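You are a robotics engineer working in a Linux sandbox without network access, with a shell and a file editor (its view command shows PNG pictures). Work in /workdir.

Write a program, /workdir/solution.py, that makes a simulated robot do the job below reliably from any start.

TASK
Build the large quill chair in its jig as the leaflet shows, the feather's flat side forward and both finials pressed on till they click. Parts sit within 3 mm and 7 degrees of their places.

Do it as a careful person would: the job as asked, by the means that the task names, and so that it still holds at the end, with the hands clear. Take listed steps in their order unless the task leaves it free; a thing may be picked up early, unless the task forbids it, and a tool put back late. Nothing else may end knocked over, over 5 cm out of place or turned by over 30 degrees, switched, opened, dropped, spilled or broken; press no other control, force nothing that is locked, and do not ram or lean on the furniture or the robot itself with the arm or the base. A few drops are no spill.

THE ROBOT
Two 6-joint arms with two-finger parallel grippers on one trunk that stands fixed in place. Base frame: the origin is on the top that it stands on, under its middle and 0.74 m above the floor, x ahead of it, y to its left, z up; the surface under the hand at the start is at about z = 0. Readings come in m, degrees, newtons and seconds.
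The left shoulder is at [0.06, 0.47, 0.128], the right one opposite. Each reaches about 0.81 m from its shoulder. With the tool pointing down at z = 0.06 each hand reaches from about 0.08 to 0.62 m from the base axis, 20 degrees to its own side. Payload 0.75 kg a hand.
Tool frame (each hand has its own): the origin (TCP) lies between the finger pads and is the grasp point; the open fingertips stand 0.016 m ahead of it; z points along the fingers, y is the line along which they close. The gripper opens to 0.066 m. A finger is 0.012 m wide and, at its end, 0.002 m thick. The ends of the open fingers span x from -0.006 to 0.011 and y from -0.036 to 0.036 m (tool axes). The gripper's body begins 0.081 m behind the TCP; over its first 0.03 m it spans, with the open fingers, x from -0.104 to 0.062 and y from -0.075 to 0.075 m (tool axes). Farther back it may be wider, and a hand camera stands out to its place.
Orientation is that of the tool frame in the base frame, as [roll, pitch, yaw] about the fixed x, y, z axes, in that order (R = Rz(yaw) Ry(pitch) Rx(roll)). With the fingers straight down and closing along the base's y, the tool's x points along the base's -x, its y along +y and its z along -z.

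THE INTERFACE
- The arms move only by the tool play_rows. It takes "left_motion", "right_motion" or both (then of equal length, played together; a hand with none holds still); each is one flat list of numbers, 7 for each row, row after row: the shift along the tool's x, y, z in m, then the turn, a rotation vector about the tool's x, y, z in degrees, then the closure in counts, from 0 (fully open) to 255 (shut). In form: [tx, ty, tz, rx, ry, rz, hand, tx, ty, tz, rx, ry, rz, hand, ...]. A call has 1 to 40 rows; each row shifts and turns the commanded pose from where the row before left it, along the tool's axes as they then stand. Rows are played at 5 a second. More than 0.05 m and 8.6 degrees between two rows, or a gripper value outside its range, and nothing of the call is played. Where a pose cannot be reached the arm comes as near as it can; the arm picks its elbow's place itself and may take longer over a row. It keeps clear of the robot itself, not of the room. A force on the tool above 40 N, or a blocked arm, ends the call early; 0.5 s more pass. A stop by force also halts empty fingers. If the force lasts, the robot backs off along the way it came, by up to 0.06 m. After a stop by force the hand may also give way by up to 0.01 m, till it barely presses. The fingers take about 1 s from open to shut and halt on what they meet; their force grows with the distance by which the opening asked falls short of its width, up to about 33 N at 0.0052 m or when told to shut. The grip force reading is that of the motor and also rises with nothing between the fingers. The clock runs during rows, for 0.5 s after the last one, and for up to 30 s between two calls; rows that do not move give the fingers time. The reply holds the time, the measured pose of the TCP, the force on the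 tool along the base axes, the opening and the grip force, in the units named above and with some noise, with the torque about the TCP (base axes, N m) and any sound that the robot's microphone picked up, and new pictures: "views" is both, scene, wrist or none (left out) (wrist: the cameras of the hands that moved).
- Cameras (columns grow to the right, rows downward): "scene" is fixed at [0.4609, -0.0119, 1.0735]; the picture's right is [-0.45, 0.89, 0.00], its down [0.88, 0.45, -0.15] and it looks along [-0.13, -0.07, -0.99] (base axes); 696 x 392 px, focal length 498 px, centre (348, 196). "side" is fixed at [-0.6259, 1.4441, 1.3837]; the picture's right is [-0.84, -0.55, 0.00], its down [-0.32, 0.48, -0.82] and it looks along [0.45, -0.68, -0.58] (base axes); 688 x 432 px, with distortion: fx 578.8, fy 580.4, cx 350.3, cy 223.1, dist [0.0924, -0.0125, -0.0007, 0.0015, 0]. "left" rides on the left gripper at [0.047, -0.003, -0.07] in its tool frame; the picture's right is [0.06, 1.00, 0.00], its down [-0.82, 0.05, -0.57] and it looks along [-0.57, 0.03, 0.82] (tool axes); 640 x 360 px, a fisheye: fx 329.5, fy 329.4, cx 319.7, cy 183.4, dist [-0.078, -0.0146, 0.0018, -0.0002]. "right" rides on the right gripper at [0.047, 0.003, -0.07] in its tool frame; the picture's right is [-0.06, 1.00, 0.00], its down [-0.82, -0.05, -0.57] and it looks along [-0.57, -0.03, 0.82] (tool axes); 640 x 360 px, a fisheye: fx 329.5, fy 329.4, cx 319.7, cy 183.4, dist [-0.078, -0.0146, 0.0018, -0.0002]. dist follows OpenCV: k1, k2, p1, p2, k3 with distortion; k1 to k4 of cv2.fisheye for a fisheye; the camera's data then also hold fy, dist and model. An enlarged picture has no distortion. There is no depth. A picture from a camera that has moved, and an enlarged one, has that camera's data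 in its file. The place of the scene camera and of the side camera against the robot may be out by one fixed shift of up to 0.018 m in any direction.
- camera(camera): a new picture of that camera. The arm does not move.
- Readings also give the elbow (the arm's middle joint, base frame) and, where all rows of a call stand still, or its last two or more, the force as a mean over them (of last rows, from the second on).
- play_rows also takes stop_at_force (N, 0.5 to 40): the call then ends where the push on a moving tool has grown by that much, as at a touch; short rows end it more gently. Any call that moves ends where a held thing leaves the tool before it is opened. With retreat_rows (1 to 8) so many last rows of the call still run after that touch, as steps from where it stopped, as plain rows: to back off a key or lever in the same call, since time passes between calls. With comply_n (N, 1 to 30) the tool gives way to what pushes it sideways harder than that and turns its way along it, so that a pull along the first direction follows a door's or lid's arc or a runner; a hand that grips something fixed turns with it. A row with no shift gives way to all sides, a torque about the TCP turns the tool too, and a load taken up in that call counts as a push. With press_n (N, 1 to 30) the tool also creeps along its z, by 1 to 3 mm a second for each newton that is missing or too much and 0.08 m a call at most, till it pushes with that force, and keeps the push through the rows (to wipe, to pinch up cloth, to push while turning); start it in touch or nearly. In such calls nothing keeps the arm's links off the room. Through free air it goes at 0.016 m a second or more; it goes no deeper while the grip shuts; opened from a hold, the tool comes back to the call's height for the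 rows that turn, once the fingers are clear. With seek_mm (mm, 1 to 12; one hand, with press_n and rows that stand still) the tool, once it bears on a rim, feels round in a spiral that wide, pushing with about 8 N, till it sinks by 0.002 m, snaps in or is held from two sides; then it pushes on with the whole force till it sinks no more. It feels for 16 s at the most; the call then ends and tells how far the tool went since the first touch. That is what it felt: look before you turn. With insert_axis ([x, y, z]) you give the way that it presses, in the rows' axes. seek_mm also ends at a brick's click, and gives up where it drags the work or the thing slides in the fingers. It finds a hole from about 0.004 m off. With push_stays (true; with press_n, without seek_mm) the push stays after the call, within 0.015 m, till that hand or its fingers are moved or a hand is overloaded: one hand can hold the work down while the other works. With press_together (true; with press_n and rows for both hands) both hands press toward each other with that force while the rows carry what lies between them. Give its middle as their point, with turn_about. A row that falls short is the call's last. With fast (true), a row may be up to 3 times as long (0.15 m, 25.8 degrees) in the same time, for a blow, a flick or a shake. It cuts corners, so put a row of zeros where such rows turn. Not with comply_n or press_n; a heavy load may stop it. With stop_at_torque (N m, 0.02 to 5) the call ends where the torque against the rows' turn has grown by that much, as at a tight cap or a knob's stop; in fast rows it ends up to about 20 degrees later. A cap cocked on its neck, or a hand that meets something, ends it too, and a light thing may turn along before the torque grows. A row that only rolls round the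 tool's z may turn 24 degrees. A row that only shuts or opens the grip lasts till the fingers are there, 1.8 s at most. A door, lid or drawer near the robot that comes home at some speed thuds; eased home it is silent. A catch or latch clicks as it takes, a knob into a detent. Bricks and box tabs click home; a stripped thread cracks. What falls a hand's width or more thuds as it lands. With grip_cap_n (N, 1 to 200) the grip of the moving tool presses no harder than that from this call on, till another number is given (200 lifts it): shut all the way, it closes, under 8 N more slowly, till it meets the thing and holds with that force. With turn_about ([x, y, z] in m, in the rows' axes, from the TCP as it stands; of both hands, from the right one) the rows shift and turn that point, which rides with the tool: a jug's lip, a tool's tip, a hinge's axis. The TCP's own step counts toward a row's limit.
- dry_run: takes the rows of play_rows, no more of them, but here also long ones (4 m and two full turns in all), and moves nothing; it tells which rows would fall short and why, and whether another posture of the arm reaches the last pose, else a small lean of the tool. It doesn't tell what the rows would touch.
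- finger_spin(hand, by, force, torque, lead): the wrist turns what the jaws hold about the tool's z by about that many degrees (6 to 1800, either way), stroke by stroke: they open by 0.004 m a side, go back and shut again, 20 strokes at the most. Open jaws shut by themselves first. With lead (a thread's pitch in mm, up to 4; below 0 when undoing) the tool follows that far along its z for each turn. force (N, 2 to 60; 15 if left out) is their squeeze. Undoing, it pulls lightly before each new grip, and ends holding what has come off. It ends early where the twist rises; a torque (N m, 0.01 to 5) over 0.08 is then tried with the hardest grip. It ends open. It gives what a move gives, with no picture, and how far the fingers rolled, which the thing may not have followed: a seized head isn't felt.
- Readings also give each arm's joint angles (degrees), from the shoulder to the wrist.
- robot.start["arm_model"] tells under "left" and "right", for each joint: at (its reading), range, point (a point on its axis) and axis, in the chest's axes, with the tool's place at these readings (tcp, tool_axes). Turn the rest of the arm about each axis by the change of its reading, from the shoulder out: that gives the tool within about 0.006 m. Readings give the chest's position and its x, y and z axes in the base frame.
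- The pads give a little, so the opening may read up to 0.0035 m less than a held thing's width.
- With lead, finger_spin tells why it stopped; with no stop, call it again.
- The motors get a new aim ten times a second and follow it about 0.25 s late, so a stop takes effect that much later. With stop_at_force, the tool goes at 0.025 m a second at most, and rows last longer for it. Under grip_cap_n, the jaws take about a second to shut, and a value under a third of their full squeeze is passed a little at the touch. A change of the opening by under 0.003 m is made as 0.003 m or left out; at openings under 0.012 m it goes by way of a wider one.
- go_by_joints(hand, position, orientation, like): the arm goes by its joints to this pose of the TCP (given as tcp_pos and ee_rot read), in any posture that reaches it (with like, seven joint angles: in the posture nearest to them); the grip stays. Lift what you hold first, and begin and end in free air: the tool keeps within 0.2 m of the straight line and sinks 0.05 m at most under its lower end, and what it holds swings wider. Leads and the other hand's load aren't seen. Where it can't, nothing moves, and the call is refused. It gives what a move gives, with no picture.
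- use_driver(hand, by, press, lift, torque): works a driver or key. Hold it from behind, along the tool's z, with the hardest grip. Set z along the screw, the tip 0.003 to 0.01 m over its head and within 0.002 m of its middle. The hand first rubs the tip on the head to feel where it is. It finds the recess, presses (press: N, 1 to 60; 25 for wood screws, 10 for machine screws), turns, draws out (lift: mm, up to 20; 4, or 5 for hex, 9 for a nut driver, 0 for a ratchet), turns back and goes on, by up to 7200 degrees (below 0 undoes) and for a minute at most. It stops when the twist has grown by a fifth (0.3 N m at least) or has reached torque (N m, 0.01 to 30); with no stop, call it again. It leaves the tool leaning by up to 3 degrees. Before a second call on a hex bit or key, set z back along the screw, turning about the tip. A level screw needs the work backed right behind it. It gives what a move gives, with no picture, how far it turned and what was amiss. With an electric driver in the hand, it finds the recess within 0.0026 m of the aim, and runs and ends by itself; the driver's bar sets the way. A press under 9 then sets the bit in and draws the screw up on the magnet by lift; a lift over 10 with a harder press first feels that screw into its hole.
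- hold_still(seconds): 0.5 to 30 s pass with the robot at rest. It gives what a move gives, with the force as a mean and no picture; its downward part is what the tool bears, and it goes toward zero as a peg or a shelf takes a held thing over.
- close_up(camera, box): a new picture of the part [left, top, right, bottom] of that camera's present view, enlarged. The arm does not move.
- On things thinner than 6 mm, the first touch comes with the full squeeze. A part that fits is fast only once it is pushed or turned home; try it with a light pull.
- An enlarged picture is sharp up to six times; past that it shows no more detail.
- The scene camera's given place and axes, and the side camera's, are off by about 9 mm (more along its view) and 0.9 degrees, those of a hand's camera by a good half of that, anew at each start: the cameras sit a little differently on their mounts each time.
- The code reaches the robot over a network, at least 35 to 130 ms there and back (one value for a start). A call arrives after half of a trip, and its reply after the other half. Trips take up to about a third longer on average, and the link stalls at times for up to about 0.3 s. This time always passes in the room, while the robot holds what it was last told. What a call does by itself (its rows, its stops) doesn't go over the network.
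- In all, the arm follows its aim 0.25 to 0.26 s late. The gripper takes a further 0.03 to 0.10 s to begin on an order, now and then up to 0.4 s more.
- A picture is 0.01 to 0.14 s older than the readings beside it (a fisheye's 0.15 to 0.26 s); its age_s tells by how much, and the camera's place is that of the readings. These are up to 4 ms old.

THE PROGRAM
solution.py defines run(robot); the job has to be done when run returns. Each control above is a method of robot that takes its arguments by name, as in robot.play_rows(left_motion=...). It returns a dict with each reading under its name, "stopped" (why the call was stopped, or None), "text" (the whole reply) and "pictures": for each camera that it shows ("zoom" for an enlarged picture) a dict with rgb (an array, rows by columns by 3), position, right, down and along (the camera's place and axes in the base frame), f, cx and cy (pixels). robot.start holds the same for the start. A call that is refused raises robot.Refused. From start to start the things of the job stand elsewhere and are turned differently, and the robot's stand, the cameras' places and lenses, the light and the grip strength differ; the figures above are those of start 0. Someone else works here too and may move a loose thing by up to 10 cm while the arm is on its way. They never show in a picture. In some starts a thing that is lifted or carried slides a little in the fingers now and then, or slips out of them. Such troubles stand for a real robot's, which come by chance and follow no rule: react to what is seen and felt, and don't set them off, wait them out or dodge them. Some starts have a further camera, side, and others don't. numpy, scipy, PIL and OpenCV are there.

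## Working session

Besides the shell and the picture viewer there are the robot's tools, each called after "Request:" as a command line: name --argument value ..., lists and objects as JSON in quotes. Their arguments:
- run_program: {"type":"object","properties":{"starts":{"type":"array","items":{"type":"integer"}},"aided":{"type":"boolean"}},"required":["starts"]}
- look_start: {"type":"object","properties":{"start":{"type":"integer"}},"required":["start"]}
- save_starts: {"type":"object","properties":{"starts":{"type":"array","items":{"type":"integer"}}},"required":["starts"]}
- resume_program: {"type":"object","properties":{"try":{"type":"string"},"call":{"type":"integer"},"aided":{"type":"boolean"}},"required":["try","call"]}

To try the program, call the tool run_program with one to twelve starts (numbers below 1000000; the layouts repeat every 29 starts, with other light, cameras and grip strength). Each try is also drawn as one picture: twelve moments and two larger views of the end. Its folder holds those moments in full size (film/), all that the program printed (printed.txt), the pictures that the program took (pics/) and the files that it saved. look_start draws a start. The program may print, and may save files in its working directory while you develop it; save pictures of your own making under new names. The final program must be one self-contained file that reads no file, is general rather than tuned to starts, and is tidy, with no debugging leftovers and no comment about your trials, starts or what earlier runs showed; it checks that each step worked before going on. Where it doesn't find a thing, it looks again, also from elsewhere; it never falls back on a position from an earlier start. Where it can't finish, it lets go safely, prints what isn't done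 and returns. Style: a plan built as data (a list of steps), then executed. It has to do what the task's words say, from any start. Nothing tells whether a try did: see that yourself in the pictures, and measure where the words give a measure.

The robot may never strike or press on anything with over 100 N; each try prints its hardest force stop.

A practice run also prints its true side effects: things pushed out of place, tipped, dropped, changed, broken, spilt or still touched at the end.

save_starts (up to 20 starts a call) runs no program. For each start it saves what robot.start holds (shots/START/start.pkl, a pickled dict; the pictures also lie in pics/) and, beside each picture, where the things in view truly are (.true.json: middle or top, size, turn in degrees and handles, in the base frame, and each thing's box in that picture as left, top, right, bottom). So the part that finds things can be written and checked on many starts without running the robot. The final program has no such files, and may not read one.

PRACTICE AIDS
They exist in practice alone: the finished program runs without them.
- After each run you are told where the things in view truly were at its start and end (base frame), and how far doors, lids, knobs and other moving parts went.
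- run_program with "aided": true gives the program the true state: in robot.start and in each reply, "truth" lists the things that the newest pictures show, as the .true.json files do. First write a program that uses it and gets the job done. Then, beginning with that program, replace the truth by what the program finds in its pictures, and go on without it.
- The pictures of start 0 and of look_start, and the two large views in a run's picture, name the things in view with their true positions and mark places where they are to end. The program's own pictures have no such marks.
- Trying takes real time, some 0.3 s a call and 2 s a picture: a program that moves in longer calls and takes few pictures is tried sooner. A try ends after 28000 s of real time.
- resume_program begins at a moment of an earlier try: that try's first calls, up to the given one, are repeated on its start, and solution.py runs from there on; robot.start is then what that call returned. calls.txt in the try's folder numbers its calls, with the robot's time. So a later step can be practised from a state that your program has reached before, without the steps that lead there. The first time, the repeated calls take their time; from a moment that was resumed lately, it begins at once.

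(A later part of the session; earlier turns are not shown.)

```bash
cd /workdir/dev; sed -n 340,475p ../runs/049_start310514/log.txt | cut -c1-170
```

```text
  look#439 r ok  881/1007 d [-0.3  0.2  0.1] 
  look#441 r ok  691/728 d [-0.3  0.1  0.4] 
  look#443 r ok  427/446 d [0.3 0.4 0.3] 
  look#445 r ok  437/463 d [-0.4 -0.2  0.5] 
  look#447 r ok  864/1041 d [-0.5  0.3  0.3] 
  look#449 r ok  1156/1418 d [-0.  -0.2 -0. ] 
  look#451 r ok  678/752 d [0.5 0.3 0.4] jig:0.4 
  look#454 r ok  1203/1521 d [-0.  -0.8 -0.3] 
  look#457 l ok  803/1022 d [ 0.1 -0.2 -0.1] 
  look#459 l ok  615/674 d [-0.1 -0.2 -0.3] 
  look#461 l ok  247/253 d [-0.3 -0.3 -0.1] 
  look#463 l ok  496/543 d [ 0.3  0.3 -0.5] 
  look#465 l ok  931/1143 d [-0.1 -0.1 -0.2] 
  look#467 l ok  1076/1427 d [ 0.4 -1.   0.3] 
  look#469 l ok  811/915 d [-0.6  0.1  0.2] 
  look#472 r ok  899/1020 d [0.2 0.5 0.1] 
  look#474 r ok  339/355 d [0.2 0.2 0.3] 
  look#476 r ok  218/231 d [ 0.5  0.5 -0. ] 
  look#478 r ok  390/443 d [0.1 0.1 0.7] 
  look#480 r ok  927/1086 d [0.1 0.3 0.1] 
  look#482 r ok  728/868 d [0.1 0.8 0.4] 
  look#484 r ok  536/630 d [0.4 0.3 0.1] 
  look#487 r ok  1211/1513 d [ 0.1 -0.6  0. ] 
  look#490 r ok  1206/1515 d [-0.1 -0.9  0.5] 
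  look#493 r ok  1228/1536 d [-0.  -0.8  0.1] 
PRINT crest: the crest is not to be found
  did open_up
  did open_up
  look#498 l ok  3620/4112 d [ 0.1 -1.3  0.4] 
  look#503 r ok  3944/4490 d [-0.1  0.1 -0.2] 
  look#506 r ok  2235/2503 d [-0.5  0.1 -0.1] 
   meas sits feather 0.77/176 d [ 0.1 -0.2 -0.3 -0.7  0.8  0.9] at [  7.4   0.5 124.6] ax [0.8 0.7] yaw 1.0 v68 
  sits True [ 0.1 -0.2 -0.3 -0.7  0.8  0.9] sd 0.5
== 99 review [] call 506 t 1064 cpu 168
    rear right leg [-0.1 -0.2  0.3 -0.1 -0.   0.2] 0/0 False
    front right leg [-0.2 -0.3  0.2  0.1 -0.2 -0.1] 0/0 False
    rear left leg [-0.3  0.   0.2 -0.  -0.1  0.1] 0/0 False
    front left leg [-0.4  0.1  0.4 -0.1 -0.2  0.1] 0/0 False
    stretcher [-0.1  0.  -0.2 -0.2 -0.2 -0.1] 0/0 False
    seat [-0.2  0.3 -0.4  0.1  0.  -0. ] 214/238 False
    pad [ 0.1 -0.5  0.   1.5  0.6  0.8] 134/153 False
    left post [ 0.3 -0.1  0.2 -0.1 -0.  -0.1] 214/269 False
    right post [ 0.4 -0.1  0.2 -0.   0.1 -0.5] 338/383 False
    back rail [ 0.6 -0.  -0.1  0.1 -1.   0.1] 368/400 False
    feather [ 0.1 -0.2 -0.3 -0.7  0.8  0.9] 137/176 False
== 11 crest call 506 t 1064 cpu 169
  look#509 r ok  1101/1404 d [ 0.5 -0.8  0.3] 
  look#512 l ok  1201/1480 d [ 0.3 -0.8  0.3] 
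  look#514 l ok  1008/1137 d [-0.1 -0.6 -0.2] 
  look#516 l ok  656/721 d [-0.3 -0.9  0. ] 
  look#518 l ok  627/684 d [ 0.5 -0.6 -0.3] 
  look#520 l ok  860/1046 d [ 0.1 -0.7  0.1] 
  look#522 l ok  1157/1488 d [ 0.  -1.5  0.4] 
  look#524 l ok  765/914 d [-0.4 -0.4  0.1] 
  look#527 r ok  878/996 d [-0.1  0.1 -0.1] 
  look#529 r ok  688/733 d [-0.2  0.   0.2] 
  look#531 r ok  428/445 d [-0.2  0.3  0.5] 
  look#533 r ok  452/477 d [-0.2  0.1  0.4] 
  look#535 r ok  873/1060 d [-0.2  0.3  0.2] 
  look#537 r ok  1116/1388 d [-0.  -0.2 -0.1] 
  look#539 r ok  670/749 d [-0.3  0.6  0. ] jig:0.4 
  look#542 r ok  1216/1522 d [ 0.3 -0.7  0.1] 
  look#545 l ok  806/1024 d [ 0.2 -0.3 -0.2] 
  look#547 l ok  609/675 d [-0.2 -0.3 -0.4] 
  look#549 l ok  245/254 d [-0.6 -0.4 -0.2] 
  look#551 l ok  497/545 d [-0.  -0.3 -0.2] 
  look#553 l ok  946/1146 d [-0.2  0.2  0.3] 
  look#555 l ok  1073/1427 d [ 0.1 -1.   0.4] 
  look#557 l ok  803/910 d [-0.4 -0.2 -0. ] 
  look#560 r ok  890/1001 d [ 0.5  0.5 -0. ] 
  look#562 r ok  337/355 d [0.1 0.2 0.2] 
  look#564 r ok  214/229 d [0.6 0.4 0. ] 
  look#566 r ok  397/449 d [-0.   0.3  0.2] 
  look#568 r ok  928/1091 d [-0.1  0.4 -0.1] 
  look#570 r ok  718/854 d [0.1 0.5 0. ] 
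  look#572 r ok  519/620 d [ 0.9 -0.3 -0. ] 
  look#575 r ok  1217/1518 d [ 0.2 -1.   0.1] 
  look#578 r ok  1208/1504 d [ 0.3 -0.6  0. ] 
   meas inspect crest 0.52/267 d [ 0.1 -0.1  0.1 -0.2 -0.4  0.1] at [75.7 59.2  9.6] ax [-0.4 -0.2] yaw 21.7 v69 
   meas inspect crest 0.53/268 d [ 0.  -0.1  0.   0.  -0.1 -0. ] at [75.8 59.1  9.6] ax [-0.4 -0.2] yaw 21.7 v70 
 choose right [-0.  -2.9 10.4] head -68 lean -40 q [35. 47. 66. 44. 65. 83.] -> head -90 lean -40 q [ 36.   8.  89.  37.  63. 113.] short 0.00 cost 6.42 opening 26 1s
    grip 26 width 26.60
  look#582 r ok  467/559 d [0.7 0.2 0.2] 
   meas grab crest 0.55/441 d [ 0.1 -0.1 -0.3 -0.2  0.2 -0.1] at [75.9 59.1  9.3] ax [-0.3  0. ] yaw 21.6 v71 
   meas grab crest 0.55/440 d [ 0.   0.  -0.1  0.1 -0.  -0. ] at [75.9 59.1  9.2] ax [-0.3 -0.1] yaw 21.6 v72 
    creep  [ 10.5 -25.3  12.1] -> [ 1.  -2.1  2.3] turn [-0.2 -0.4 -0.1] Fz -0
    creep  [ 1.  -2.1 17.8] -> [ 1.2 -1.2  0.8] turn [ 0.  -0.2 -0.1] Fz 1
    creep  [ 1.2 -1.2  0.8] -> [-0.8 -0.1 -0.8] turn [ 0.   0.3 -0.1] Fz -1
    grip 0 width 12.30
  look#589 r ok T 256/288 d [0.7 0.5 0.6] 
   meas grab crest 0.40/464 d [-0.   0.1 -0.1 -0.4 -0.1 -0.1] at [75.8 59.2  9.1] ax [-0.3  0.4] yaw 21.4 v73 
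    creep  [ 0.2 -0.3  8.6] -> [ 0.9 -0.8 -0.1] turn [-0.2 -0.2 -0.1] Fz 0
  look#594 r ok  1110/1206 d [0.7 0.2 0.2] 
   meas check_hold crest 0.90/433 d [  0.1 -14.2   0.8   1.1  -0.1   0.1] at [  8.3 -14.2 245.9] ax [-0.2 -0.8] yaw 0.1 v74 
    creep  [  0.9 -15.3  10.5] -> [-0.   0.2  1.5] turn [ 0.3 -0.1 -0.2] Fz -1
    press (5,) [-0.   0.2  8. ] -> [ 1.3 -2.7 -8.2] turn [-1.6 -0.1  0.2] Fz 3
  look#598 r ok T 1084/1161 d [0.9 0.2 0.5] 
   meas check_hold crest 0.86/461 d [ 0.   0.   0.1 -0.  -0.1 -0. ] at [  8.9  -1.7 221. ] ax [-0.1  1.7] yaw 0.3 v75 
    press (4,) [ 1.3 -2.7 10.5] -> [-0.9 -1.4 -0.6] turn [-0.2 -0.  -0.1] Fz -3
  look#601 r ok T 1150/1215 d [0.9 0.4 0.8] 
   meas check_hold crest 0.85/416 d [-0.   0.1 -0.   0.4 -0.1 -0.2] at [  6.6  -0.2 210. ] ax [ 0.1 -0.1] yaw -0.0 v76 
    grip 34.30 width 33.90
    creep  [ -0.1  22.1 -27.1] -> [-0.9  0.7 -2.6] turn [-0.2  0.3 -0. ] Fz -3
  look#606 r ok  1816/2038 d [1.  0.5 0.4] 
   meas sits crest 0.86/556 d [-0.2 -0.8 -0.7  0.7 -1.3 -0.3] at [  6.4  -0.  209.3] ax [-1.3 -0.7] yaw -0.2 v77 
  sits True [-0.2 -0.8 -0.7  0.7 -1.3 -0.3] sd 0.0
  look#611 l ok  3401/4182 d [ 0.3 -0.9  0.5] 
    grip 66 width 66.10
  look#617 r ok  4046/4584 d [-0. -0. -0.] 
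  look#620 r ok  2132/2465 d [-0.4  0.3 -0.2] 
   meas sits feather 0.76/188 d [ 0.1 -0.2 -0.  -0.1  0.2  1. ] at [  6.8   0.3 124.7] ax [0.2 0.1] yaw 0.9 v78 
  sits True [ 0.1 -0.2 -0.  -0.1  0.2  1. ] sd 0.5
== 99 review [] call 620 t 1308 cpu 197
    rear right leg [-0.1 -0.   0.2 -0.1  0.   0.2] 0/0 False
    front right leg [-0.3 -0.1  0.2  0.2 -0.2 -0.1] 35/39 False
    rear left leg [-0.3  0.3  0.1  0.1  0.1  0. ] 0/0 False
    front left leg [-0.3  0.4  0.4 -0.  -0.1  0.1] 0/0 False
    stretcher [ 0.2 -0.2 -0.2 -0.2 -0.3 -0.2] 0/0 False
    seat [-0.3  0.1 -0.5 -0.1  0.2 -0.2] 208/232 False
    pad [ 0.1 -0.2  0.  -0.7 -0.2  0. ] 127/141 False
    left post [-0.2 -0.4  0.2 -0.2 -0.   0.1] 180/245 False
    right post [-0.2 -0.3  0.3 -0.1  0.1 -0.4] 286/327 False
    back rail [ 0.7  0.1 -0.2  0.1 -1.2  0. ] 332/382 False
    feather [ 0.1 -0.2 -0.  -0.1  0.2  1. ] 145/188 False
    crest [ 0.9  0.4 -0.1  0.  -1.   0.1] 245/295 False
== 12 first finial call 620 t 1308 cpu 198
  look#623 r ok  189/203 d [-0.1  0.4 -0.2] 
   meas inspect finial 0.91/191 d [ 0. -0. -0.  0.  0. -0.] at [ -23.2 -435.9    6.5] ax [-41.7  39.2] yaw 123.2 v79 
 choose right [-3.4  0.  15.5] head -223 lean -37 q [  9.  -4. 152. -80.  28. -57.] -> head 75 lean 50 q [ 42.   4.  95.  39.  43. -55.] short 0.00 cost 7.24 opening 28 2
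    grip 28 width 28.00
  look#627 r ok  131/139 d [ 0.8 -0.7  0.8] 
   meas grab finial 0.83/203 d [-0.3 -0.6 -0.3  0.5 -0.9  0. ] at [ -22.5 -435.6    6.7] ax [-41.3  39.5] yaw 126.3 v80 
    creep  [-18.   12.9  13. ] -> [-3.1  1.2  0.3] turn [ 0.7  0.1 -1.2] Fz -0
    creep  [-3.1  1.2 15.8] -> [-3.2  1.  -1.5] turn [ 1.2  0.6 -1. ] Fz -4
    creep  [-3.2  1.  -1.5] -> [-2.8  0.2 -1.1] turn [ 0.9  0.5 -0.9] Fz 1
    creep  [-2.8  0.2 -1.1] -> [-2.3  0.2 -1.6] turn [ 0.6  0.5 -0.7] Fz 0
```

```bash
cd /workdir/dev; sed -n 325,435p ../runs/049_start246650/log.txt | cut -c1-170
```

```text
    grip 66 width 66.00
  look#407 r ok  4146/4589 d [-0.4  0.6  0.1] 
  look#410 r ok  2154/2433 d [-0.4  0.8  0.5] 
   meas sits feather 0.79/187 d [ 0.  -0.   0.2  0.   0.1 -2.4] at [  5.7   1.9 125. ] ax [ 0.1 -0. ] yaw -2.9 v72 
  sits True [ 0.  -0.   0.2  0.   0.1 -2.4] sd 0.4
== 99 review [] call 410 t 822 cpu 145
    rear right leg [ 0.1 -0.2  0.3 -0.1  0.2  0.5] 0/0 False
    front right leg [ 0.1 -0.6  0.3  0.  -0.  -0.2] 0/0 False
    rear left leg [ 0.2 -0.1  0.3 -0.2  0.1  0. ] 0/0 False
    front left leg [ 0.1 -0.1  0.2 -0.  -0.1  0.1] 0/0 False
    stretcher [ 0.1 -0.1 -0.1 -0.2 -0.2  0. ] 0/0 False
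    seat [-0.3  0.2 -0.5  0.  -0.1 -0.2] 212/232 False
    pad [ 0.3 -0.8  0.   1.8  0.9  0.9] 127/143 False
    left post [ 0.1  0.1  0.2 -0.2  0.1  0.4] 181/237 False
    right post [-0.2  0.1  0.2 -0.1  0.1  0.1] 288/325 False
    back rail [-0.1 -0.1 -0.2  0.  -0.5  0.2] 338/380 False
    feather [ 0.  -0.   0.2  0.   0.1 -2.4] 150/187 False
    crest [ 0.4  0.8 -0.1  0.1 -1.   0.1] 246/288 False
== 12 first finial call 410 t 822 cpu 146
  look#413 r ok  478/507 d [-0.2  0.5  0.3] 
   meas inspect finial 0.91/193 d [ 0. -0. -0. -0. -0. -0.] at [  60.7 -269.1   16.4] ax [-57.1  -2. ] yaw -169.3 v73 
 choose right [-3.9  0.  14.9] head -178 lean -25 q [  18.   -0.  137.  -22.   20. -146.] -> head 74 lean 60 q [ 40.  -3. 110.  61.  34. -75.] short 0.00 cost 8.53 openin
    grip 28 width 28.10
  look#417 r ok  387/449 d [-0.2 -0.3 -0.1] finial:0.3 
   meas grab finial 0.87/196 d [-0.1  0.  -0.   0.2 -0.7  0. ] at [  60.8 -269.1   16.5] ax [-57.   -1.8] yaw -170.4 v74 
    creep  [-13.2   1.5  15.5] -> [ 0.6  0.4 -1. ] turn [ 0.1  0.  -0.2] Fz -1
    creep  [ 0.6  0.4 14.5] -> [ 2.1 -0.   2.5] turn [-0.1 -0.4 -0.1] Fz 1
    creep  [ 2.1 -0.   2.5] -> [ 0.4  0.7 -0.4] turn [0.  0.1 0.2] Fz 0
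    grip 0 width 13.20
  look#424 r ok T 229/288 d [-0.3 -0.3  0.2] finial:0.2 
   meas grab finial 0.81/155 d [ 0.2  0.1 -0.   0.2 -0.4  0. ] at [  60.8 -268.6   16.2] ax [-57.   -1.8] yaw -170.4 v75 
    grip 6 width 6.90
  look#428 l ok  614/754 d [-0.1  0.9  0. ] 
    creep  [-0.4  0.9  6.6] -> [ 0.7  1.5 -0.1] turn [0.  0.1 0. ] Fz 1
    press (8,) [0.7 1.5 8.9] -> [0.6 1.6 0.3] turn [0.  1.  0.5] Fz 12
 steady left head -27 lean 73 apart 38 2s
    creep  [-3.6 -0.   9.7] -> [-1.8  1.1  3. ] turn [ 0.2 -0.3  0.4] Fz -1
  look#434 r ok  328/369 d [-0.3  0.2  0.3] 
   meas check_hold finial 0.75/73 d [ 1.3  0.4 -1.   0.6 -4.5  0.1] at [  4.3  41.5 247.1] ax [-0.9 -4.6] yaw 75.0 v76 
   meas look crest 0.89/196 d [-0.   0.2 -0.  -0.1  0.1 -0.1] at [  5.6   3.5 209.8] ax [-0.2  0.5] yaw -0.3 v77 
    creep  [-0.9  1.6 12. ] -> [-0.5  0.1 -1.5] turn [-0.1  0.2  0.2] Fz -3
    press (5,) [-0.5  0.1  5. ] -> [ 0.9 -2.7 -4.9] turn [-1.1 -0.3  0.2] Fz 4
  look#438 r ok T 538/726 d [-0.7  1.4  0.2] 
   meas check_hold finial 0.72/99 d [ 1.4  0.3 -0.9  0.5 -4.9  0.1] at [  6.1  38.3 223.8] ax [-0.4  0.9] yaw 75.0 v78 
   !! None snap
    press (11,) [ 0.9 -2.6  1.9] -> [ 2.  -1.8  0.5] turn [-0.2 -0.7  0.1] Fz -0
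    grip 35.20 width 35.20
    creep  [  7.9  27.4 -20.3] -> [ 0.6  0.3 -2.6] turn [-0.1  0.4 -0.1] Fz 0
  look#446 r ok  531/596 d [-0.2  0.6  1. ] 
   meas sits finial 0.91/171 d [-0.1 -0.2  0.9  2.  -0.6  0. ] at [  5.8  38.7 222.5] ax [-0.6 -2. ] yaw -0.3 v79 
  sits True [-0.1 -0.2  0.9  2.  -0.6  0. ] sd 1.5
== 13 second finial call 446 t 908 cpu 153
    grip 66 width 66.00
  look#451 r ok  601/642 d [0.2 0.4 0. ] 
  look#454 r ok  721/749 d [-0.1  0.2  0.1] 
   meas inspect finial 0.85/181 d [ 0.1 -0.  -0.   0.   0.1 -0. ] at [ -70.7 -251.6   16.3] ax [-27.1  50.3] yaw 104.5 v80 
 choose right [-3.4  0.  15.5] head -242 lean -36 q [ 55.   5. 137. -37.  61. -38.] -> head 45 lean 50 q [ 48. -15. 116.  -5.  28.   6.] short 0.00 cost 4.75 opening 28 1
    grip 28 width 28.10
  look#458 r ok  343/377 d [-0.  -0.5  0.2] 
   meas grab finial 0.92/207 d [-0.  -0.1  0.  -0.2 -0.  -0. ] at [ -70.6 -251.5   16.3] ax [-27.3  50.2] yaw 104.5 v81 
    creep  [-9.2 18.7 10.7] -> [0.6 1.  0.1] turn [ 0.1 -0.3 -0.2] Fz -1
    creep  [ 0.6  1.  15.6] -> [0.3 0.5 0.2] turn [ 0.2 -0.2 -0.1] Fz 1
    grip 0 width 13.00
  look#464 r ok T 168/172 d [-0.5 -0.4  0.1] 
   meas grab finial 0.85/142 d [-0.  -0.  -0.  -0.2 -0.4  0. ] at [ -70.7 -251.6   16.3] ax [-27.4  50.1] yaw 104.0 v82 
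    grip 6 width 6.90
  look#468 l ok  670/763 d [0.1 0.9 0.1] 
    creep  [-2.1  0.1  7.8] -> [-1.8 -0.5  0.8] turn [-0.1 -0.1 -0.2] Fz 1
    press (8,) [-1.8 -0.5  9.8] -> [-1.2  1.3  0. ] turn [0.2 1.  0.3] Fz 12
 steady left head -27 lean 73 apart 56 2s
    creep  [-2.1 -0.7  6.4] -> [-1.3 -0.   0.5] turn [-0.1  0.2  0.1] Fz -3
  look#474 r ok  800/956 d [-0.4  0.4  0.3] 
   meas check_hold finial 0.92/84 d [-0.1  0.   0.1  0.1 -0.2  0. ] at [  3.8 -32.8 245.4] ax [ 0.2 -0.1] yaw 45.0 v83 
   meas look crest 0.84/397 d [ 0.1  0.  -0.1 -0.1  0.  -0.1] at [  6.1   3.5 209.4] ax [-0.5  0.1] yaw -0.2 v84 
    creep  [-2.  -0.8 11. ] -> [0.3 0.5 2. ] turn [ 0.2 -0.2 -0. ] Fz -0
    press (5,) [0.3 0.5 8.5] -> [-0.6 -1.3 -4.1] turn [-0.3  0.6 -0.1] Fz -0
  look#478 r ok T 877/1063 d [-0.3  1.1 -0.2] 
   meas check_hold finial 0.88/123 d [ 0.2  0.1  0.   0.1 -1.   0. ] at [  5.3 -32.4 223.5] ax [ 0.  -0.1] yaw 44.9 v85 
   !! None snap
    press (11,) [-0.2 -1.1  2.2] -> [ 1.2 -1.   1. ] turn [-0.1 -0.3 -0. ] Fz 4
    grip 35.00 width 35.10
    creep  [ 18.6  18.5 -23.2] -> [ 0.6 -0.4  0.3] turn [-0.   0.1  0. ] Fz -1
  look#486 r ok  777/898 d [-0.3  0.8  0.3] 
   meas sits finial 0.92/208 d [-0.2 -0.4  1.   1.7 -1.3  0. ] at [  5.5 -33.1 222.5] ax [-1.3 -1.7] yaw -0.4 v86 
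  sits True [-0.2 -0.4  1.   1.7 -1.3  0. ] sd 1.5
    grip 66 width 66.00
  look#492 l ok  3808/4227 d [-0.2  0.9  0.5] 
    grip 66 width 66.00
  look#498 r ok  4257/4702 d [-0.3  0.5  0.2] 
  look#501 r ok  2167/2508 d [-0.6  0.7 -0.1] 
   meas sits feather 0.76/185 d [-0.1 -0.   0.2 -0.1  0.1 -2.4] at [  5.4   2.5 124.8] ax [0.1 0.1] yaw -2.6 v87 
  sits True [-0.1 -0.   0.2 -0.1  0.1 -2.4] sd 0.5
== 99 review [] call 501 t 1029 cpu 166
    rear right leg [ 0.  -0.3  0.5 -0.2  0.2  0.5] 0/0 False
    front right leg [-0.  -0.6  0.5 -0.   0.  -0.2] 35/38 False
    rear left leg [-0.2 -0.   0.4 -0.4  0.2  0. ] 0/0 False
    front left leg [-0.3 -0.   0.4 -0.2 -0.   0. ] 0/0 False
    stretcher [ 0.2 -0.2 -0.2 -0.6 -0.3 -0.1] 0/0 False
    seat [-0.1  0.7 -0.6 -0.1  0.1 -0.5] 203/233 False
    pad [-0.4 -0.5  0.1  1.5  0.7  1. ] 122/141 False
    left post [-0.5 -0.1  0.2 -0.3  0.1  0.5] 176/229 False
    right post [-0.3 -0.2  0.4 -0.3  0.2  0.2] 271/307 False
    back rail [ 0.2  0.2 -0.3  0.1 -0.8  0.2] 334/386 False
    feather [-0.1 -0.   0.2 -0.1  0.1 -2.4] 143/185 False
    crest [ 0.2  0.5  0.  -0.1 -0.1 -0.2] 235/270 False
    first finial [-0.2 -0.1  0.5  1.7 -0.5  0.3] 27/40 True
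    second finial [ 0.4  0.1  0.5  2.  -1.2  0.2] 39/60 True
PRINT The chair is built.
end call 503 t 1035.50 cpu 166.35
```

```bash
cd /workdir/dev; sed -n 300,341p ../runs/049_start310514/log.txt | cut -c1-170; cat vs.py; cat devlib.py; ls ../runs/049_start310514 | head -30; python vs.py 049_start310514 69 71 73
```

```text
   meas check_hold rail 0.82/579 d [ 0.   0.1 -0.2  0.2 -0.3 -0. ] at [  6.2  -0.4 203.1] ax [0.1 0. ] yaw -0.6 v62 
    creep  [-0.1 -0.1 16.3] -> [-0.3  0.1 -0.1] turn [0.1 0.1 0.1] Fz -4
    creep  [-0.3  0.1 15.9] -> [-0.7  0.1 -1.1] turn [-0.2 -0.   0. ] Fz 1
    creep  [-0.7  0.1 13.1] -> [ 0.2  0.3 -0.2] turn [-0.2 -0.  -0.2] Fz -2
    grip 37.40 width 37.40
    creep  [  0.2  11.7 -33. ] -> [-0.4 -0.8 -4.9] turn [-0.7  0.4  0.1] Fz -1
  look#393 r ok  2025/2288 d [-0.2 -0.2 -0.1] 
   meas sits rail 0.87/443 d [-0.1  0.1  1.3  1.2  1.8  0. ] at [  6.6   0.1 126.2] ax [ 1.8 -1.3] yaw -0.3 v63 
  sits True [-0.1  0.1  1.3  1.2  1.8  0. ] sd 0.1
== 10 feather call 393 t 820 cpu 140
 choose right [ 0.  0. 20.] head 0 lean 55 q [  32.   15.  132. -123.   29.  145.] -> head -0 lean 55 q [ 68.  14. 103. -64.  56. 102.] short 0.00 cost 12.40 opening 23 1
    grip 23 width 23.40
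  look#397 r ok  459/516 d [0.4 0.5 0.1] 
   meas grab feather 0.73/220 d [-0.1  0.1 -0.1  0.1  0.4 -0.2] at [ 105.  -211.9   13.1] ax [ 0.4 -0.2] yaw 0.1 v64 
    creep  [-16.9  -0.2   9.5] -> [-2.  -0.5 -0.5] turn [-0.1  0.3 -0. ] Fz -1
    creep  [-15.1  -0.5   8.3] -> [-1.1  0.  -0.9] turn [-0.1  0.3  0.1] Fz 0
    grip 0 width 8.40
  look#403 r ok T 279/317 d [ 0.2  0.  -0.1] 
   meas grab feather 0.65/92 d [ 0.1 -0.1  0.2 -0.4  0.2  0.1] at [ 105.1 -211.9   13.3] ax [0.5 0. ] yaw 0.2 v65 
    creep  [-1.4  0.4  8. ] -> [-1.   0.5  0.6] turn [ 0.2  0.1 -0. ] Fz -1
  look#408 r ok  899/1085 d [-0.4  0.   0.1] 
   meas check_hold feather 0.78/90 d [ 0.3  0.1  0.2  0.4 -0.1 -0. ] at [  6.2   0.3 151. ] ax [-0.1 -0.6] yaw -0.3 v66 
    creep  [-0.9  0.2 12. ] -> [-0.8  0.5  1.2] turn [ 0.2  0.2 -0. ] Fz -0
    press (5,) [-0.8  0.5  7.7] -> [-3.7 -2.  -7.6] turn [-0.   1.7 -0.7] Fz 3
    creep  [-3.7 -2.  -2.1] -> [-0.7 -0.1  0.2] turn [-0.1  0.1 -0.1] Fz 1
    grip 30.40 width 30.40
    creep  [ 28.6  -0.2 -20.2] -> [-0.2  0.8 -1.6] turn [-0.1  0.1 -0. ] Fz -1
    grip 66 width 65.50
  look#418 r ok  2196/2485 d [-0.1 -0.3 -0.3] 
   meas sits feather 0.79/181 d [ 0.3 -0.3 -0.1 -0.2  0.5  1.2] at [  7.2  -0.1 125. ] ax [0.5 0.2] yaw 1.0 v67 
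  sits True [ 0.3 -0.3 -0.1 -0.2  0.5  1.2] sd 0.5
== 11 crest call 418 t 875 cpu 145
  look#421 r ok  1212/1514 d [ 0.1 -0.8  0.1] 
  look#424 l ok  1216/1498 d [ 0.1 -0.9  0.1] 
  look#426 l ok  973/1106 d [ 0.1 -0.4 -0. ] 
  look#428 l ok  665/731 d [-0.1 -0.7 -0.4] 
  look#430 l ok  616/676 d [ 0.1  0.  -0.2] 
  look#432 l ok  860/1051 d [ 0.1 -0.7  0.3] 
  look#434 l ok  1172/1491 d [ 0.4 -1.1  0.3] 
  look#436 l ok  771/914 d [-0.3 -0.   0. ] 
  look#439 r ok  881/1007 d [-0.3  0.2  0.1] 
  look#441 r ok  691/728 d [-0.3  0.1  0.4] 
import sys,cv2,numpy as np,glob
r=sorted(glob.glob('/workdir/runs/'+sys.argv[1]+'*'))[0]; ims=[]
for n in sys.argv[2:]:
    im=cv2.imread(f'{r}/v{int(n.rstrip("wz")):03d}.jpg'); L=[im[:,i:i+480] for i in range(0,im.shape[1],480)]
    ims+=L[:1] if n[-1]=='w' else L[-1:] if n[-1]=='z' else L
n=min(len(ims),4 if len(ims)>6 else 3 if len(ims)!=4 else 2); ims+=[ims[0]*0]*(-len(ims)%n); im=np.vstack([np.hstack(ims[i:i+n]) for i in range(0,len(ims),n)])
if n==4: im=cv2.resize(im,None,fx=.75,fy=.75,interpolation=cv2.INTER_AREA)
cv2.imwrite('/workdir/pics/m.png',im)
import json,glob,pickle,os,sys,time
for _f in sorted(glob.glob('/workdir/dev/p[0-9]*.py')): exec(compile(open(_f).read(),_f,'exec'))
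np.set_printoptions(precision=2,suppress=True,linewidth=200)
def loadpic(f):
    c=json.load(open(f[:-3]+'json')); c['rgb']=cv2.imread(f)[...,::-1].copy(); return c
exec(open('/workdir/dev/draw.py').read())
def sheet(ims,n,name='m'):
    ims=list(ims)+[ims[0]*0]*(-len(ims)%n)
    cv2.imwrite(f'/workdir/pics/{name}.png',np.vstack([np.hstack(ims[i:i+n]) for i in range(0,len(ims),n)]))
class _U(pickle.Unpickler):
    def persistent_load(s, n): return globals()[n]
def state(run,k):
    b=_U(open(sorted(glob.glob(f'/workdir/runs/{run}*'))[0]+f'/state_{k}.pkl','rb')).load()[0]
    for a in b.arms: a.steadies=False
    for p in b.parts: p.handles,p.colour=KINDS[p.name][2],KINDS[p.name][1]
    return b
def pics(run,*calls):
    d=sorted(glob.glob(f'/workdir/runs/{run}*'))[0]; C=[int(l.split()[0]) for l in open(d+'/calls.txt') if 'close_up' in l]
    F=sorted(glob.glob(d+'/pics/*_zoom.png'),key=lambda f:int(os.path.basename(f).split('_')[0])); M=dict(zip(C[::-1],F[::-1]))
    return [loadpic(M[c]) for c in calls]
def relook(b,arm,run,calls,width=None,doubted=(),touching=False):
    views=[View(p) for p in pics(run,*calls)]
    if width is not None: arm.width=width
    arm.q=arm.solve(views[0].given@inv(arm.mount))
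    for v in views: block_fingers(v,arm.eye,arm.width)
    print('reg',b.register(arm,views,doubted,touching)); return views
def show(b,arm,views,size=480): return [cv2.resize(draw(v,b.in_sight(v,arm)),(size,size),interpolation=cv2.INTER_AREA) for v in views]
calls.txt
film
film.png
log.txt
pics
printed.txt
solution.py
state_0.pkl
state_1.pkl
state_10.pkl
state_11.pkl
state_12.pkl
state_13.pkl
state_2.pkl
state_3.pkl
state_4.pkl
state_5.pkl
state_6.pkl
state_7.pkl
state_8.pkl
state_9.pkl
v001.jpg
v002.jpg
v003.jpg
v004.jpg
v005.jpg
v006.jpg
v007.jpg
v008.jpg
v009.jpg
```

View /workdir/pics/m.png

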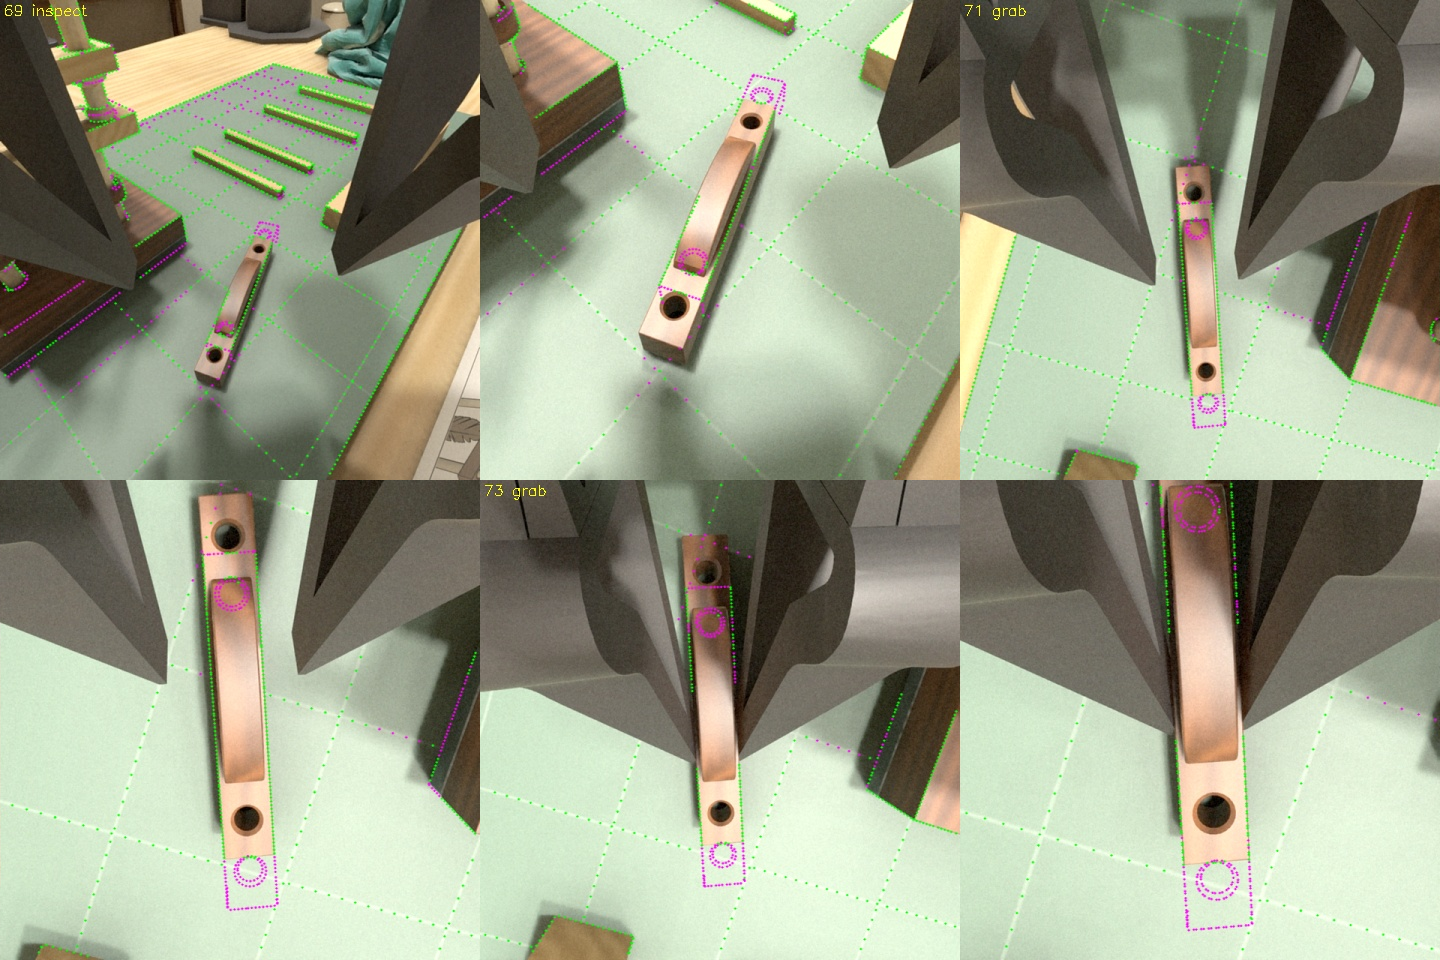

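```bash
cd /workdir/dev; cat p4_parts.py; sed -n 250,292p p5_bench.py; cat t13.py
```

```text
# ---------------------------------------------------------------- the kit
# The mat's frame: origin under its middle on the table, x away from the robot, y to the left.
# A part's frame: origin in its underside, z up and x to the chair's back as it is built in.

MAT = 10.0
LEG_HOLES = [(27, -32), (-27, -32), (27, 32), (-27, 32)]
POST_HOLES = [(42, 36), (42, -36)]
VANE = [(3, 33), (10, 36), (14.5, 39.5), (17, 46), (17.8, 55), (17.7, 61), (16.3, 70), (12.5, 76), (9, 79), (0, 82.5),
        (-4, 81), (-8.5, 74.5), (-10.3, 69), (-11.6, 56), (-11.7, 49), (-10.8, 43), (-9, 38.5), (-5, 35)]


def board_shape():
    s = Shape(2.0)
    s.box((-160, -400, -20), (160, 400, MAT), edges=False)
    corners = [(x * 159.7, y * 399.7, MAT + 0.25) for x, y in ((1, 1), (1, -1), (-1, -1), (-1, 1))]
    for a, b in zip(corners, np.roll(corners, 1, 0)):
        s.line(a, b)
    for x in np.arange(-150, 151, 50) - 0.4:
        s.line((x, -395, MAT + 0.25), (x, 395, MAT + 0.25), ridge=1)
    for y in np.arange(-350, 351, 50) - 0.4:
        s.line((-155, y, MAT + 0.25), (155, y, MAT + 0.25), ridge=1)
    s.box((81, 136, MAT + 0.25), (109, 320, 28))
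    s.box((91, -288, MAT + 0.25), (119, -136, 22))
    for front, back, sides in ((-66, 46, (259, 331)), (-60, 40, (143, 187)), (-48, 38, (-190, -150))):
        for y in sides:
            s.box((front, y - 3.95, MAT + 0.25), (back, y + 3.95, 18))
    return s


def room_shape():
    """The table, the walls, the shelf, the leaning leaflet and the cloths beside the mat."""
    s = Shape()
    s.box((-900, -1200, -99), (900, 1200, 0), edges=False)
    s.box((330, -1200, 0), (900, 1200, 900), edges=False)
    s.box((120, -1200, 560), (900, 1200, 900), edges=False)
    for z in range(0, 290, 20):
        s.box((182 + 0.48 * z, -220, z), (330, 305, z + 20), edges=False)
    s.box((-150, 470, 0), (40, 640, 65), edges=False)
    s.box((-60, -580, 0), (160, -490, 30), edges=False)
    return s


def part_shape(kind):
    s = Shape(0.5)
    if kind == "jig":
        s.box((-55, -60, 0.25), (55, 60, 26))
        for x, y in LEG_HOLES:
            s.hole(x, y, 26, 5.92, 4.74)
    elif kind == "leg":
        s.drum(1, 32.5, 4.48, rims=(0,))
        s.drum(32.5, 35, 7), s.drum(35, 78, 4.48), s.drum(78, 86, 3, rims=(0,)), s.circle((0, 0, 87), 2)
    elif kind == "post":
        s.drum(1, 9, 3, rims=(0,)), s.drum(9, 12, 6.32), s.drum(14, 25.5, 4.48, rims=(0,))
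        s.rod((0, 0, 11), (0, 0, 14), 4.8, edges=False)
        s.drum(25.5, 28, 7), s.drum(28, 113, 4.48), s.drum(113, 132, 3, rims=(0,)), s.circle((0, 0, 133), 2)
    elif kind == "stretcher":
        for x, y in LEG_HOLES:
            s.drum(0, 9, 8.87, at=(x, y)), s.hole(x, y, 9, 6.3, 4.84)
        for k in (1, -1):
            s.rod((27 * k, -24, 4.5), (27 * k, 24, 4.5), 4), s.rod((-19, 32 * k, 4.5), (19, 32 * k, 4.5), 4)
    elif kind == "seat":
        s.frame((-41, -48, 0), (51, 48, 10)), s.frame((-22, -22, 0), (22, 22, 10))
        for lo, hi in (((-41, -48), (-22, 48)), ((22, -48), (51, 48)), ((-41, -48), (51, -22)), ((-41, 22), (51, 48))):
            s.box((*lo, 0), (*hi, 10), edges=False)
        for x, y in LEG_HOLES + POST_HOLES:
            s.hole(x, y, 10, 4.2, 3.25)
    elif kind == "pad":
        s.box((-21.2, -21.2, 0), (21.2, 21.2, 7))
        s.box((-26, -22.5, 9.5), (26, 22.5, 14.5), edges=False)
        s.box((-22.5, -26, 9.5), (22.5, 26, 14.5), edges=False)
        s.box((-22.5, -22.5, 6), (22.5, 22.5, 18), edges=False)
        corners = 22.5 * np.array([(1, 1), (1, -1), (-1, -1), (-1, 1)])
        for a, b in zip(corners, np.roll(corners, 1, 0)):
            s.rod((*a, 9.5), (*b, 9.5), 3.5), s.rod((*a, 14.5), (*b, 14.5), 3.5), s.rod((*a, 9.5), (*a, 14.5), 3.5)
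    elif kind == "rail":
        s.box((-8, -46, 0), (8, 46, 9))
        s.hole(0, 0, 9, 4.4, 3.25), s.hole(0, 36, 9, 5.95, 4.8), s.hole(0, -36, 9, 5.95, 4.8)
    elif kind == "crest":
        s.box((-6.5, -46, 0), (6.5, 46, 12))
        s.box((-5, -26, 11), (5, 26, 15), edges=False), s.box((-5, -17, 11), (5, 17, 20), edges=False)
        s.hole(0, 36, 12, 4.1, 3.25), s.hole(0, -36, 12, 4.1, 3.25)
    elif kind == "feather":
        s.drum(1, 9, 3, rims=(0,)), s.drum(9, 23, 4.95, rims=(0,))
        s.box((-0.6, -11.7, 33), (0.6, 17.8, 82.5), edges=False)
        for x, a, b in ((x, a, b) for x in (0.4, -0.4) for a, b in zip(VANE, VANE[1:])):
            s.line((x, *a), (x, *b))
    elif kind == "finial":
        s.drum(0, 8, 6.44), s.circle((0, 0, 0), 4.1)
        s.balls.append((np.array([0, 0, 12.8]), 7.43))
    return s


# Per kind: how often it looks the same in one turn about z; its colour against the mat's (log of red to
# green, of green to blue and of brightness) with the leeway; and where it may be gripped (point,
# direction of the gripped stretch in degrees, width, leans of the tool in degrees, drawback and, for a
# grip end to end, the tool's roll).
IVORY, MAPLE = ((0.28, 0.13, 0.2), (0.12, 0.12, 0.8)), ((0.29, 0.19, 0.35), (0.1, 0.1, 0.6))
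WALNUT, BRASS = ((0.51, 0.2, -0.6), (0.1, 0.12, 0.6)), ((0.5, 0.95, -0.6), (0.17, 0.35, 0.9))
RED = (1.05, -0.1, -0.45), (0.35, 0.25, 0.8)
FLAT, STEEP = range(-40, 51, 10), range(20, 71, 5)
KINDS = {
    "jig": (2, WALNUT, []),
    "leg": (24, IVORY, [((0, 0, z), 0, 9, STEEP, 0) for z in (49, 56, 63)]),
    "post": (24, IVORY, [((0, 0, z), 0, 9, STEEP, 0) for z in (42, 49, 56)]),
    "stretcher": (2, IVORY, [((0, y, 4.5), 0, 8, FLAT, 0) for y in (32, -32)]
                  + [((x, 0, 4.5), 90, 8, FLAT, 0) for x in (27, -27)]),
    "seat": (1, MAPLE, [((x, 0, 6), a, w, FLAT, 0) for x, w in ((-31.5, 19), (36.5, 29)) for a in (90, -90)]
             + [((0, y, 6), a, 26, FLAT, 0) for y in (35, -35) for a in (0, 180)]),
    "pad": (4, RED, [((0, 0, 13), 0, 52, FLAT, 0)]),
    "rail": (2, MAPLE, [((0, y, 5), 90, 16, FLAT, (y / 10) ** 2) for y in (0, 14, -14, 34, -34)]),
    "crest": (2, WALNUT, [((0, y, 7), 90, 13, FLAT, (y / 10) ** 2) for y in (0, 14, -14, 34, -34)]),
    "feather": (1, BRASS, [((0, 0, 20), a, 10, STEEP[2:], 0) for a in range(-30, 31, 10)]),
    "finial": (24, BRASS, [((0, 0, 12.6), 0, 15, range(30, 91, 10), 0), ((0, 0, 12.6), 0, 15, range(-90, -40, 10), 4)]
               + [((0, 0, 10.1), 0, 20.2, [90], 2, roll) for roll in (90, -90)]),
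}
RODS = "leg", "post", "feather"
# How the round parts lie when loose: their tilt in degrees and the height of their origin.
LYING = {"finial": (85, 6.5), "leg": (89, 6), "post": (91, 7), "feather": (90, 5)}


class Part(Body):
    """A part of the kit; its pose is None while it is not known. It has strayed once it may have left its
    first place, is mounted while it rests on the chair, and keeps the pose from which it was taken as its origin."""

    def __init__(self, kind, place=None, cov=None):
        super().__init__(kind, part_shape(kind), place, cov)
        self.turns, self.colour, self.handles = KINDS[kind]
        self.strayed = self.mounted = self.clicked = False
        self.anchor, self.origin, self.tries, self.mishaps = None, None, 0, 0
        points = np.vstack([self.shape.outline(500 * eye)[0] for eye in (X, Y, Z)]
                           + [grid(*np.linspace(lo, hi, 5).T) for lo, hi in self.shape.boxes])
        self.hull = points[np.unique(np.rint(points / 5), axis=0, return_index=True)[1]]
        lo, hi = points.min(0), points.max(0)
        self.middle = (lo + hi) / 2
        self.radius = np.linalg.norm(self.hull - self.middle, axis=1).max()
        inner = self.middle + grid(*[np.arange(-(n // 3), n // 3 + 1) * 1.5 for n in hi - lo])
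        inner = inner[self.shape.gap(inner) < -3.1]
        if kind in ("stretcher", "feather"):
            inner = inner[np.abs(inner[:, :2]).min(1) < 16] if kind == "stretcher" else inner[inner[:, 2] < 23]
        self.cores = inner[np.random.default_rng(0).permutation(len(inner))[:24]]
        tilt, height = LYING.get(kind, (0, 0))
        self.rest = pose((0, 0, height) - rot(Y, tilt * DEG) @ self.middle * (1, 1, 0), rot(Y, tilt * DEG))

    def centre(self):
        return apply(self.pose, self.middle)

    def twins(self, place):
        """The poses that cannot be told from this one."""
        return [place @ flat(0, 0, 0, 2 * np.pi * k / self.turns) for k in range(self.turns)]


            view.pose = best[1] @ pose(shift)
            for place in [view.pose] + swivel(view, bodies, used, angle):
                view.pose, view.cov = place, spread(25, 4)
                fit([view], bodies, used, [], (14, 11, 8, 5, 3))
                share = sum(b.matched for b in used) / (sum(b.seen for b in used) + 50)
                best = max(best, (share, view.pose), key=lambda b: b[0])
            if best[0] > 0.72:
                break
            angle = 0.12
        view.cov = cov
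        return best[1]

    def measure(self, arm, views, part, starts, cov, reach=6):
        """Fit a part from each of several starting poses, the camera fixed, and keep the best fit. Edges are sought
        within the reach (pixels) of the first pose and a little farther from the others."""
        view, results = views[0], []
        place, certainty = view.pose, view.cov
        bodies = [b for b in self.in_sight(view, arm) if b is not part] + [part]
        for k, start in enumerate(starts):
            part.pose, part.cov, view.cov = start, cov, spread(0.01, 0.002)
            fit(views, bodies, [part], [part], [r for r in (9, 6, 4, 3, 2) if r <= reach + 3 * (k > 0)])
            results.append((part.matched - 0.35 * part.seen + 3 * (k == 0), part.pose, part.cov, part.seen, part.matched))
            view.pose = place
        view.cov = certainty
        _, part.pose, part.cov, part.seen, part.matched = max(results, key=lambda r: r[0])
        return part.share()

    def refine(self, arm, views, part, start, cov):
        """Measure a resting part from a starting pose; a poor fit may cling to a shadow, so others are tried."""
        share = self.measure(arm, views, part, [start], cov, 9)
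        if share < 0.72:
            middle, steps = pose(part.centre()), np.arange(-4, 4.1, 0.5)
            moves = middle @ from_twists(grid(steps, steps, [0], [0], [0], 0.7 * steps / part.radius)) @ inv(middle)
            share = self.measure(arm, views, part, self.likely(arm, views[-1], part, moves, 1), cov, 3)
        return share

    def likely(self, arm, view, part, moves, apart):
        """The part's pose, and those few of the moved poses that suit the picture best."""
        bodies = [b for b in self.in_sight(view, arm) if b is not part] + [part]
        p, t, _, _ = view.edges(part, bodies, 5)
        if len(p) < 8:
            return [part.pose]
        places = moves @ part.pose
from devlib import *
ims=[]
for run,k,prun,calls,head in (('047_start150865',12,'048',(454,455),75),('047_start118953',12,'047_start118953',(445,446),75),('047_start118953',13,'047_start118953',(507,508),60),('047_start214728',12,'047_start214728',(436,437),75)):
    b=state(run,k); R=b.arms[1]; part=[p for p in b.parts if p.name=='finial'][k-12]
    hold=pointing((0,0,12.6),head*DEG,50*DEG)@pose(-PAD); b.loosen(1.5,1)
    part.anchor=part.pose=inv(hold@R.eye); part.rides=True; R.held=part
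    views=relook(b,R,prun,calls,13.2); b.check_hold(R,views)
    c=b.done['crest']; print(c.share(),c.seen,c.pose[:3,3],yaw_of(c.pose)/DEG); ims+=show(b,R,views,380)[1:]
    t=time.time(); b.refine(R,views,c,c.pose,spread((2,2,.3),1)); print('  ->',c.share(),c.seen,c.pose[:3,3],yaw_of(c.pose)/DEG,time.time()-t); ims+=show(b,R,views,380)[1:]
sheet(ims,4)
```

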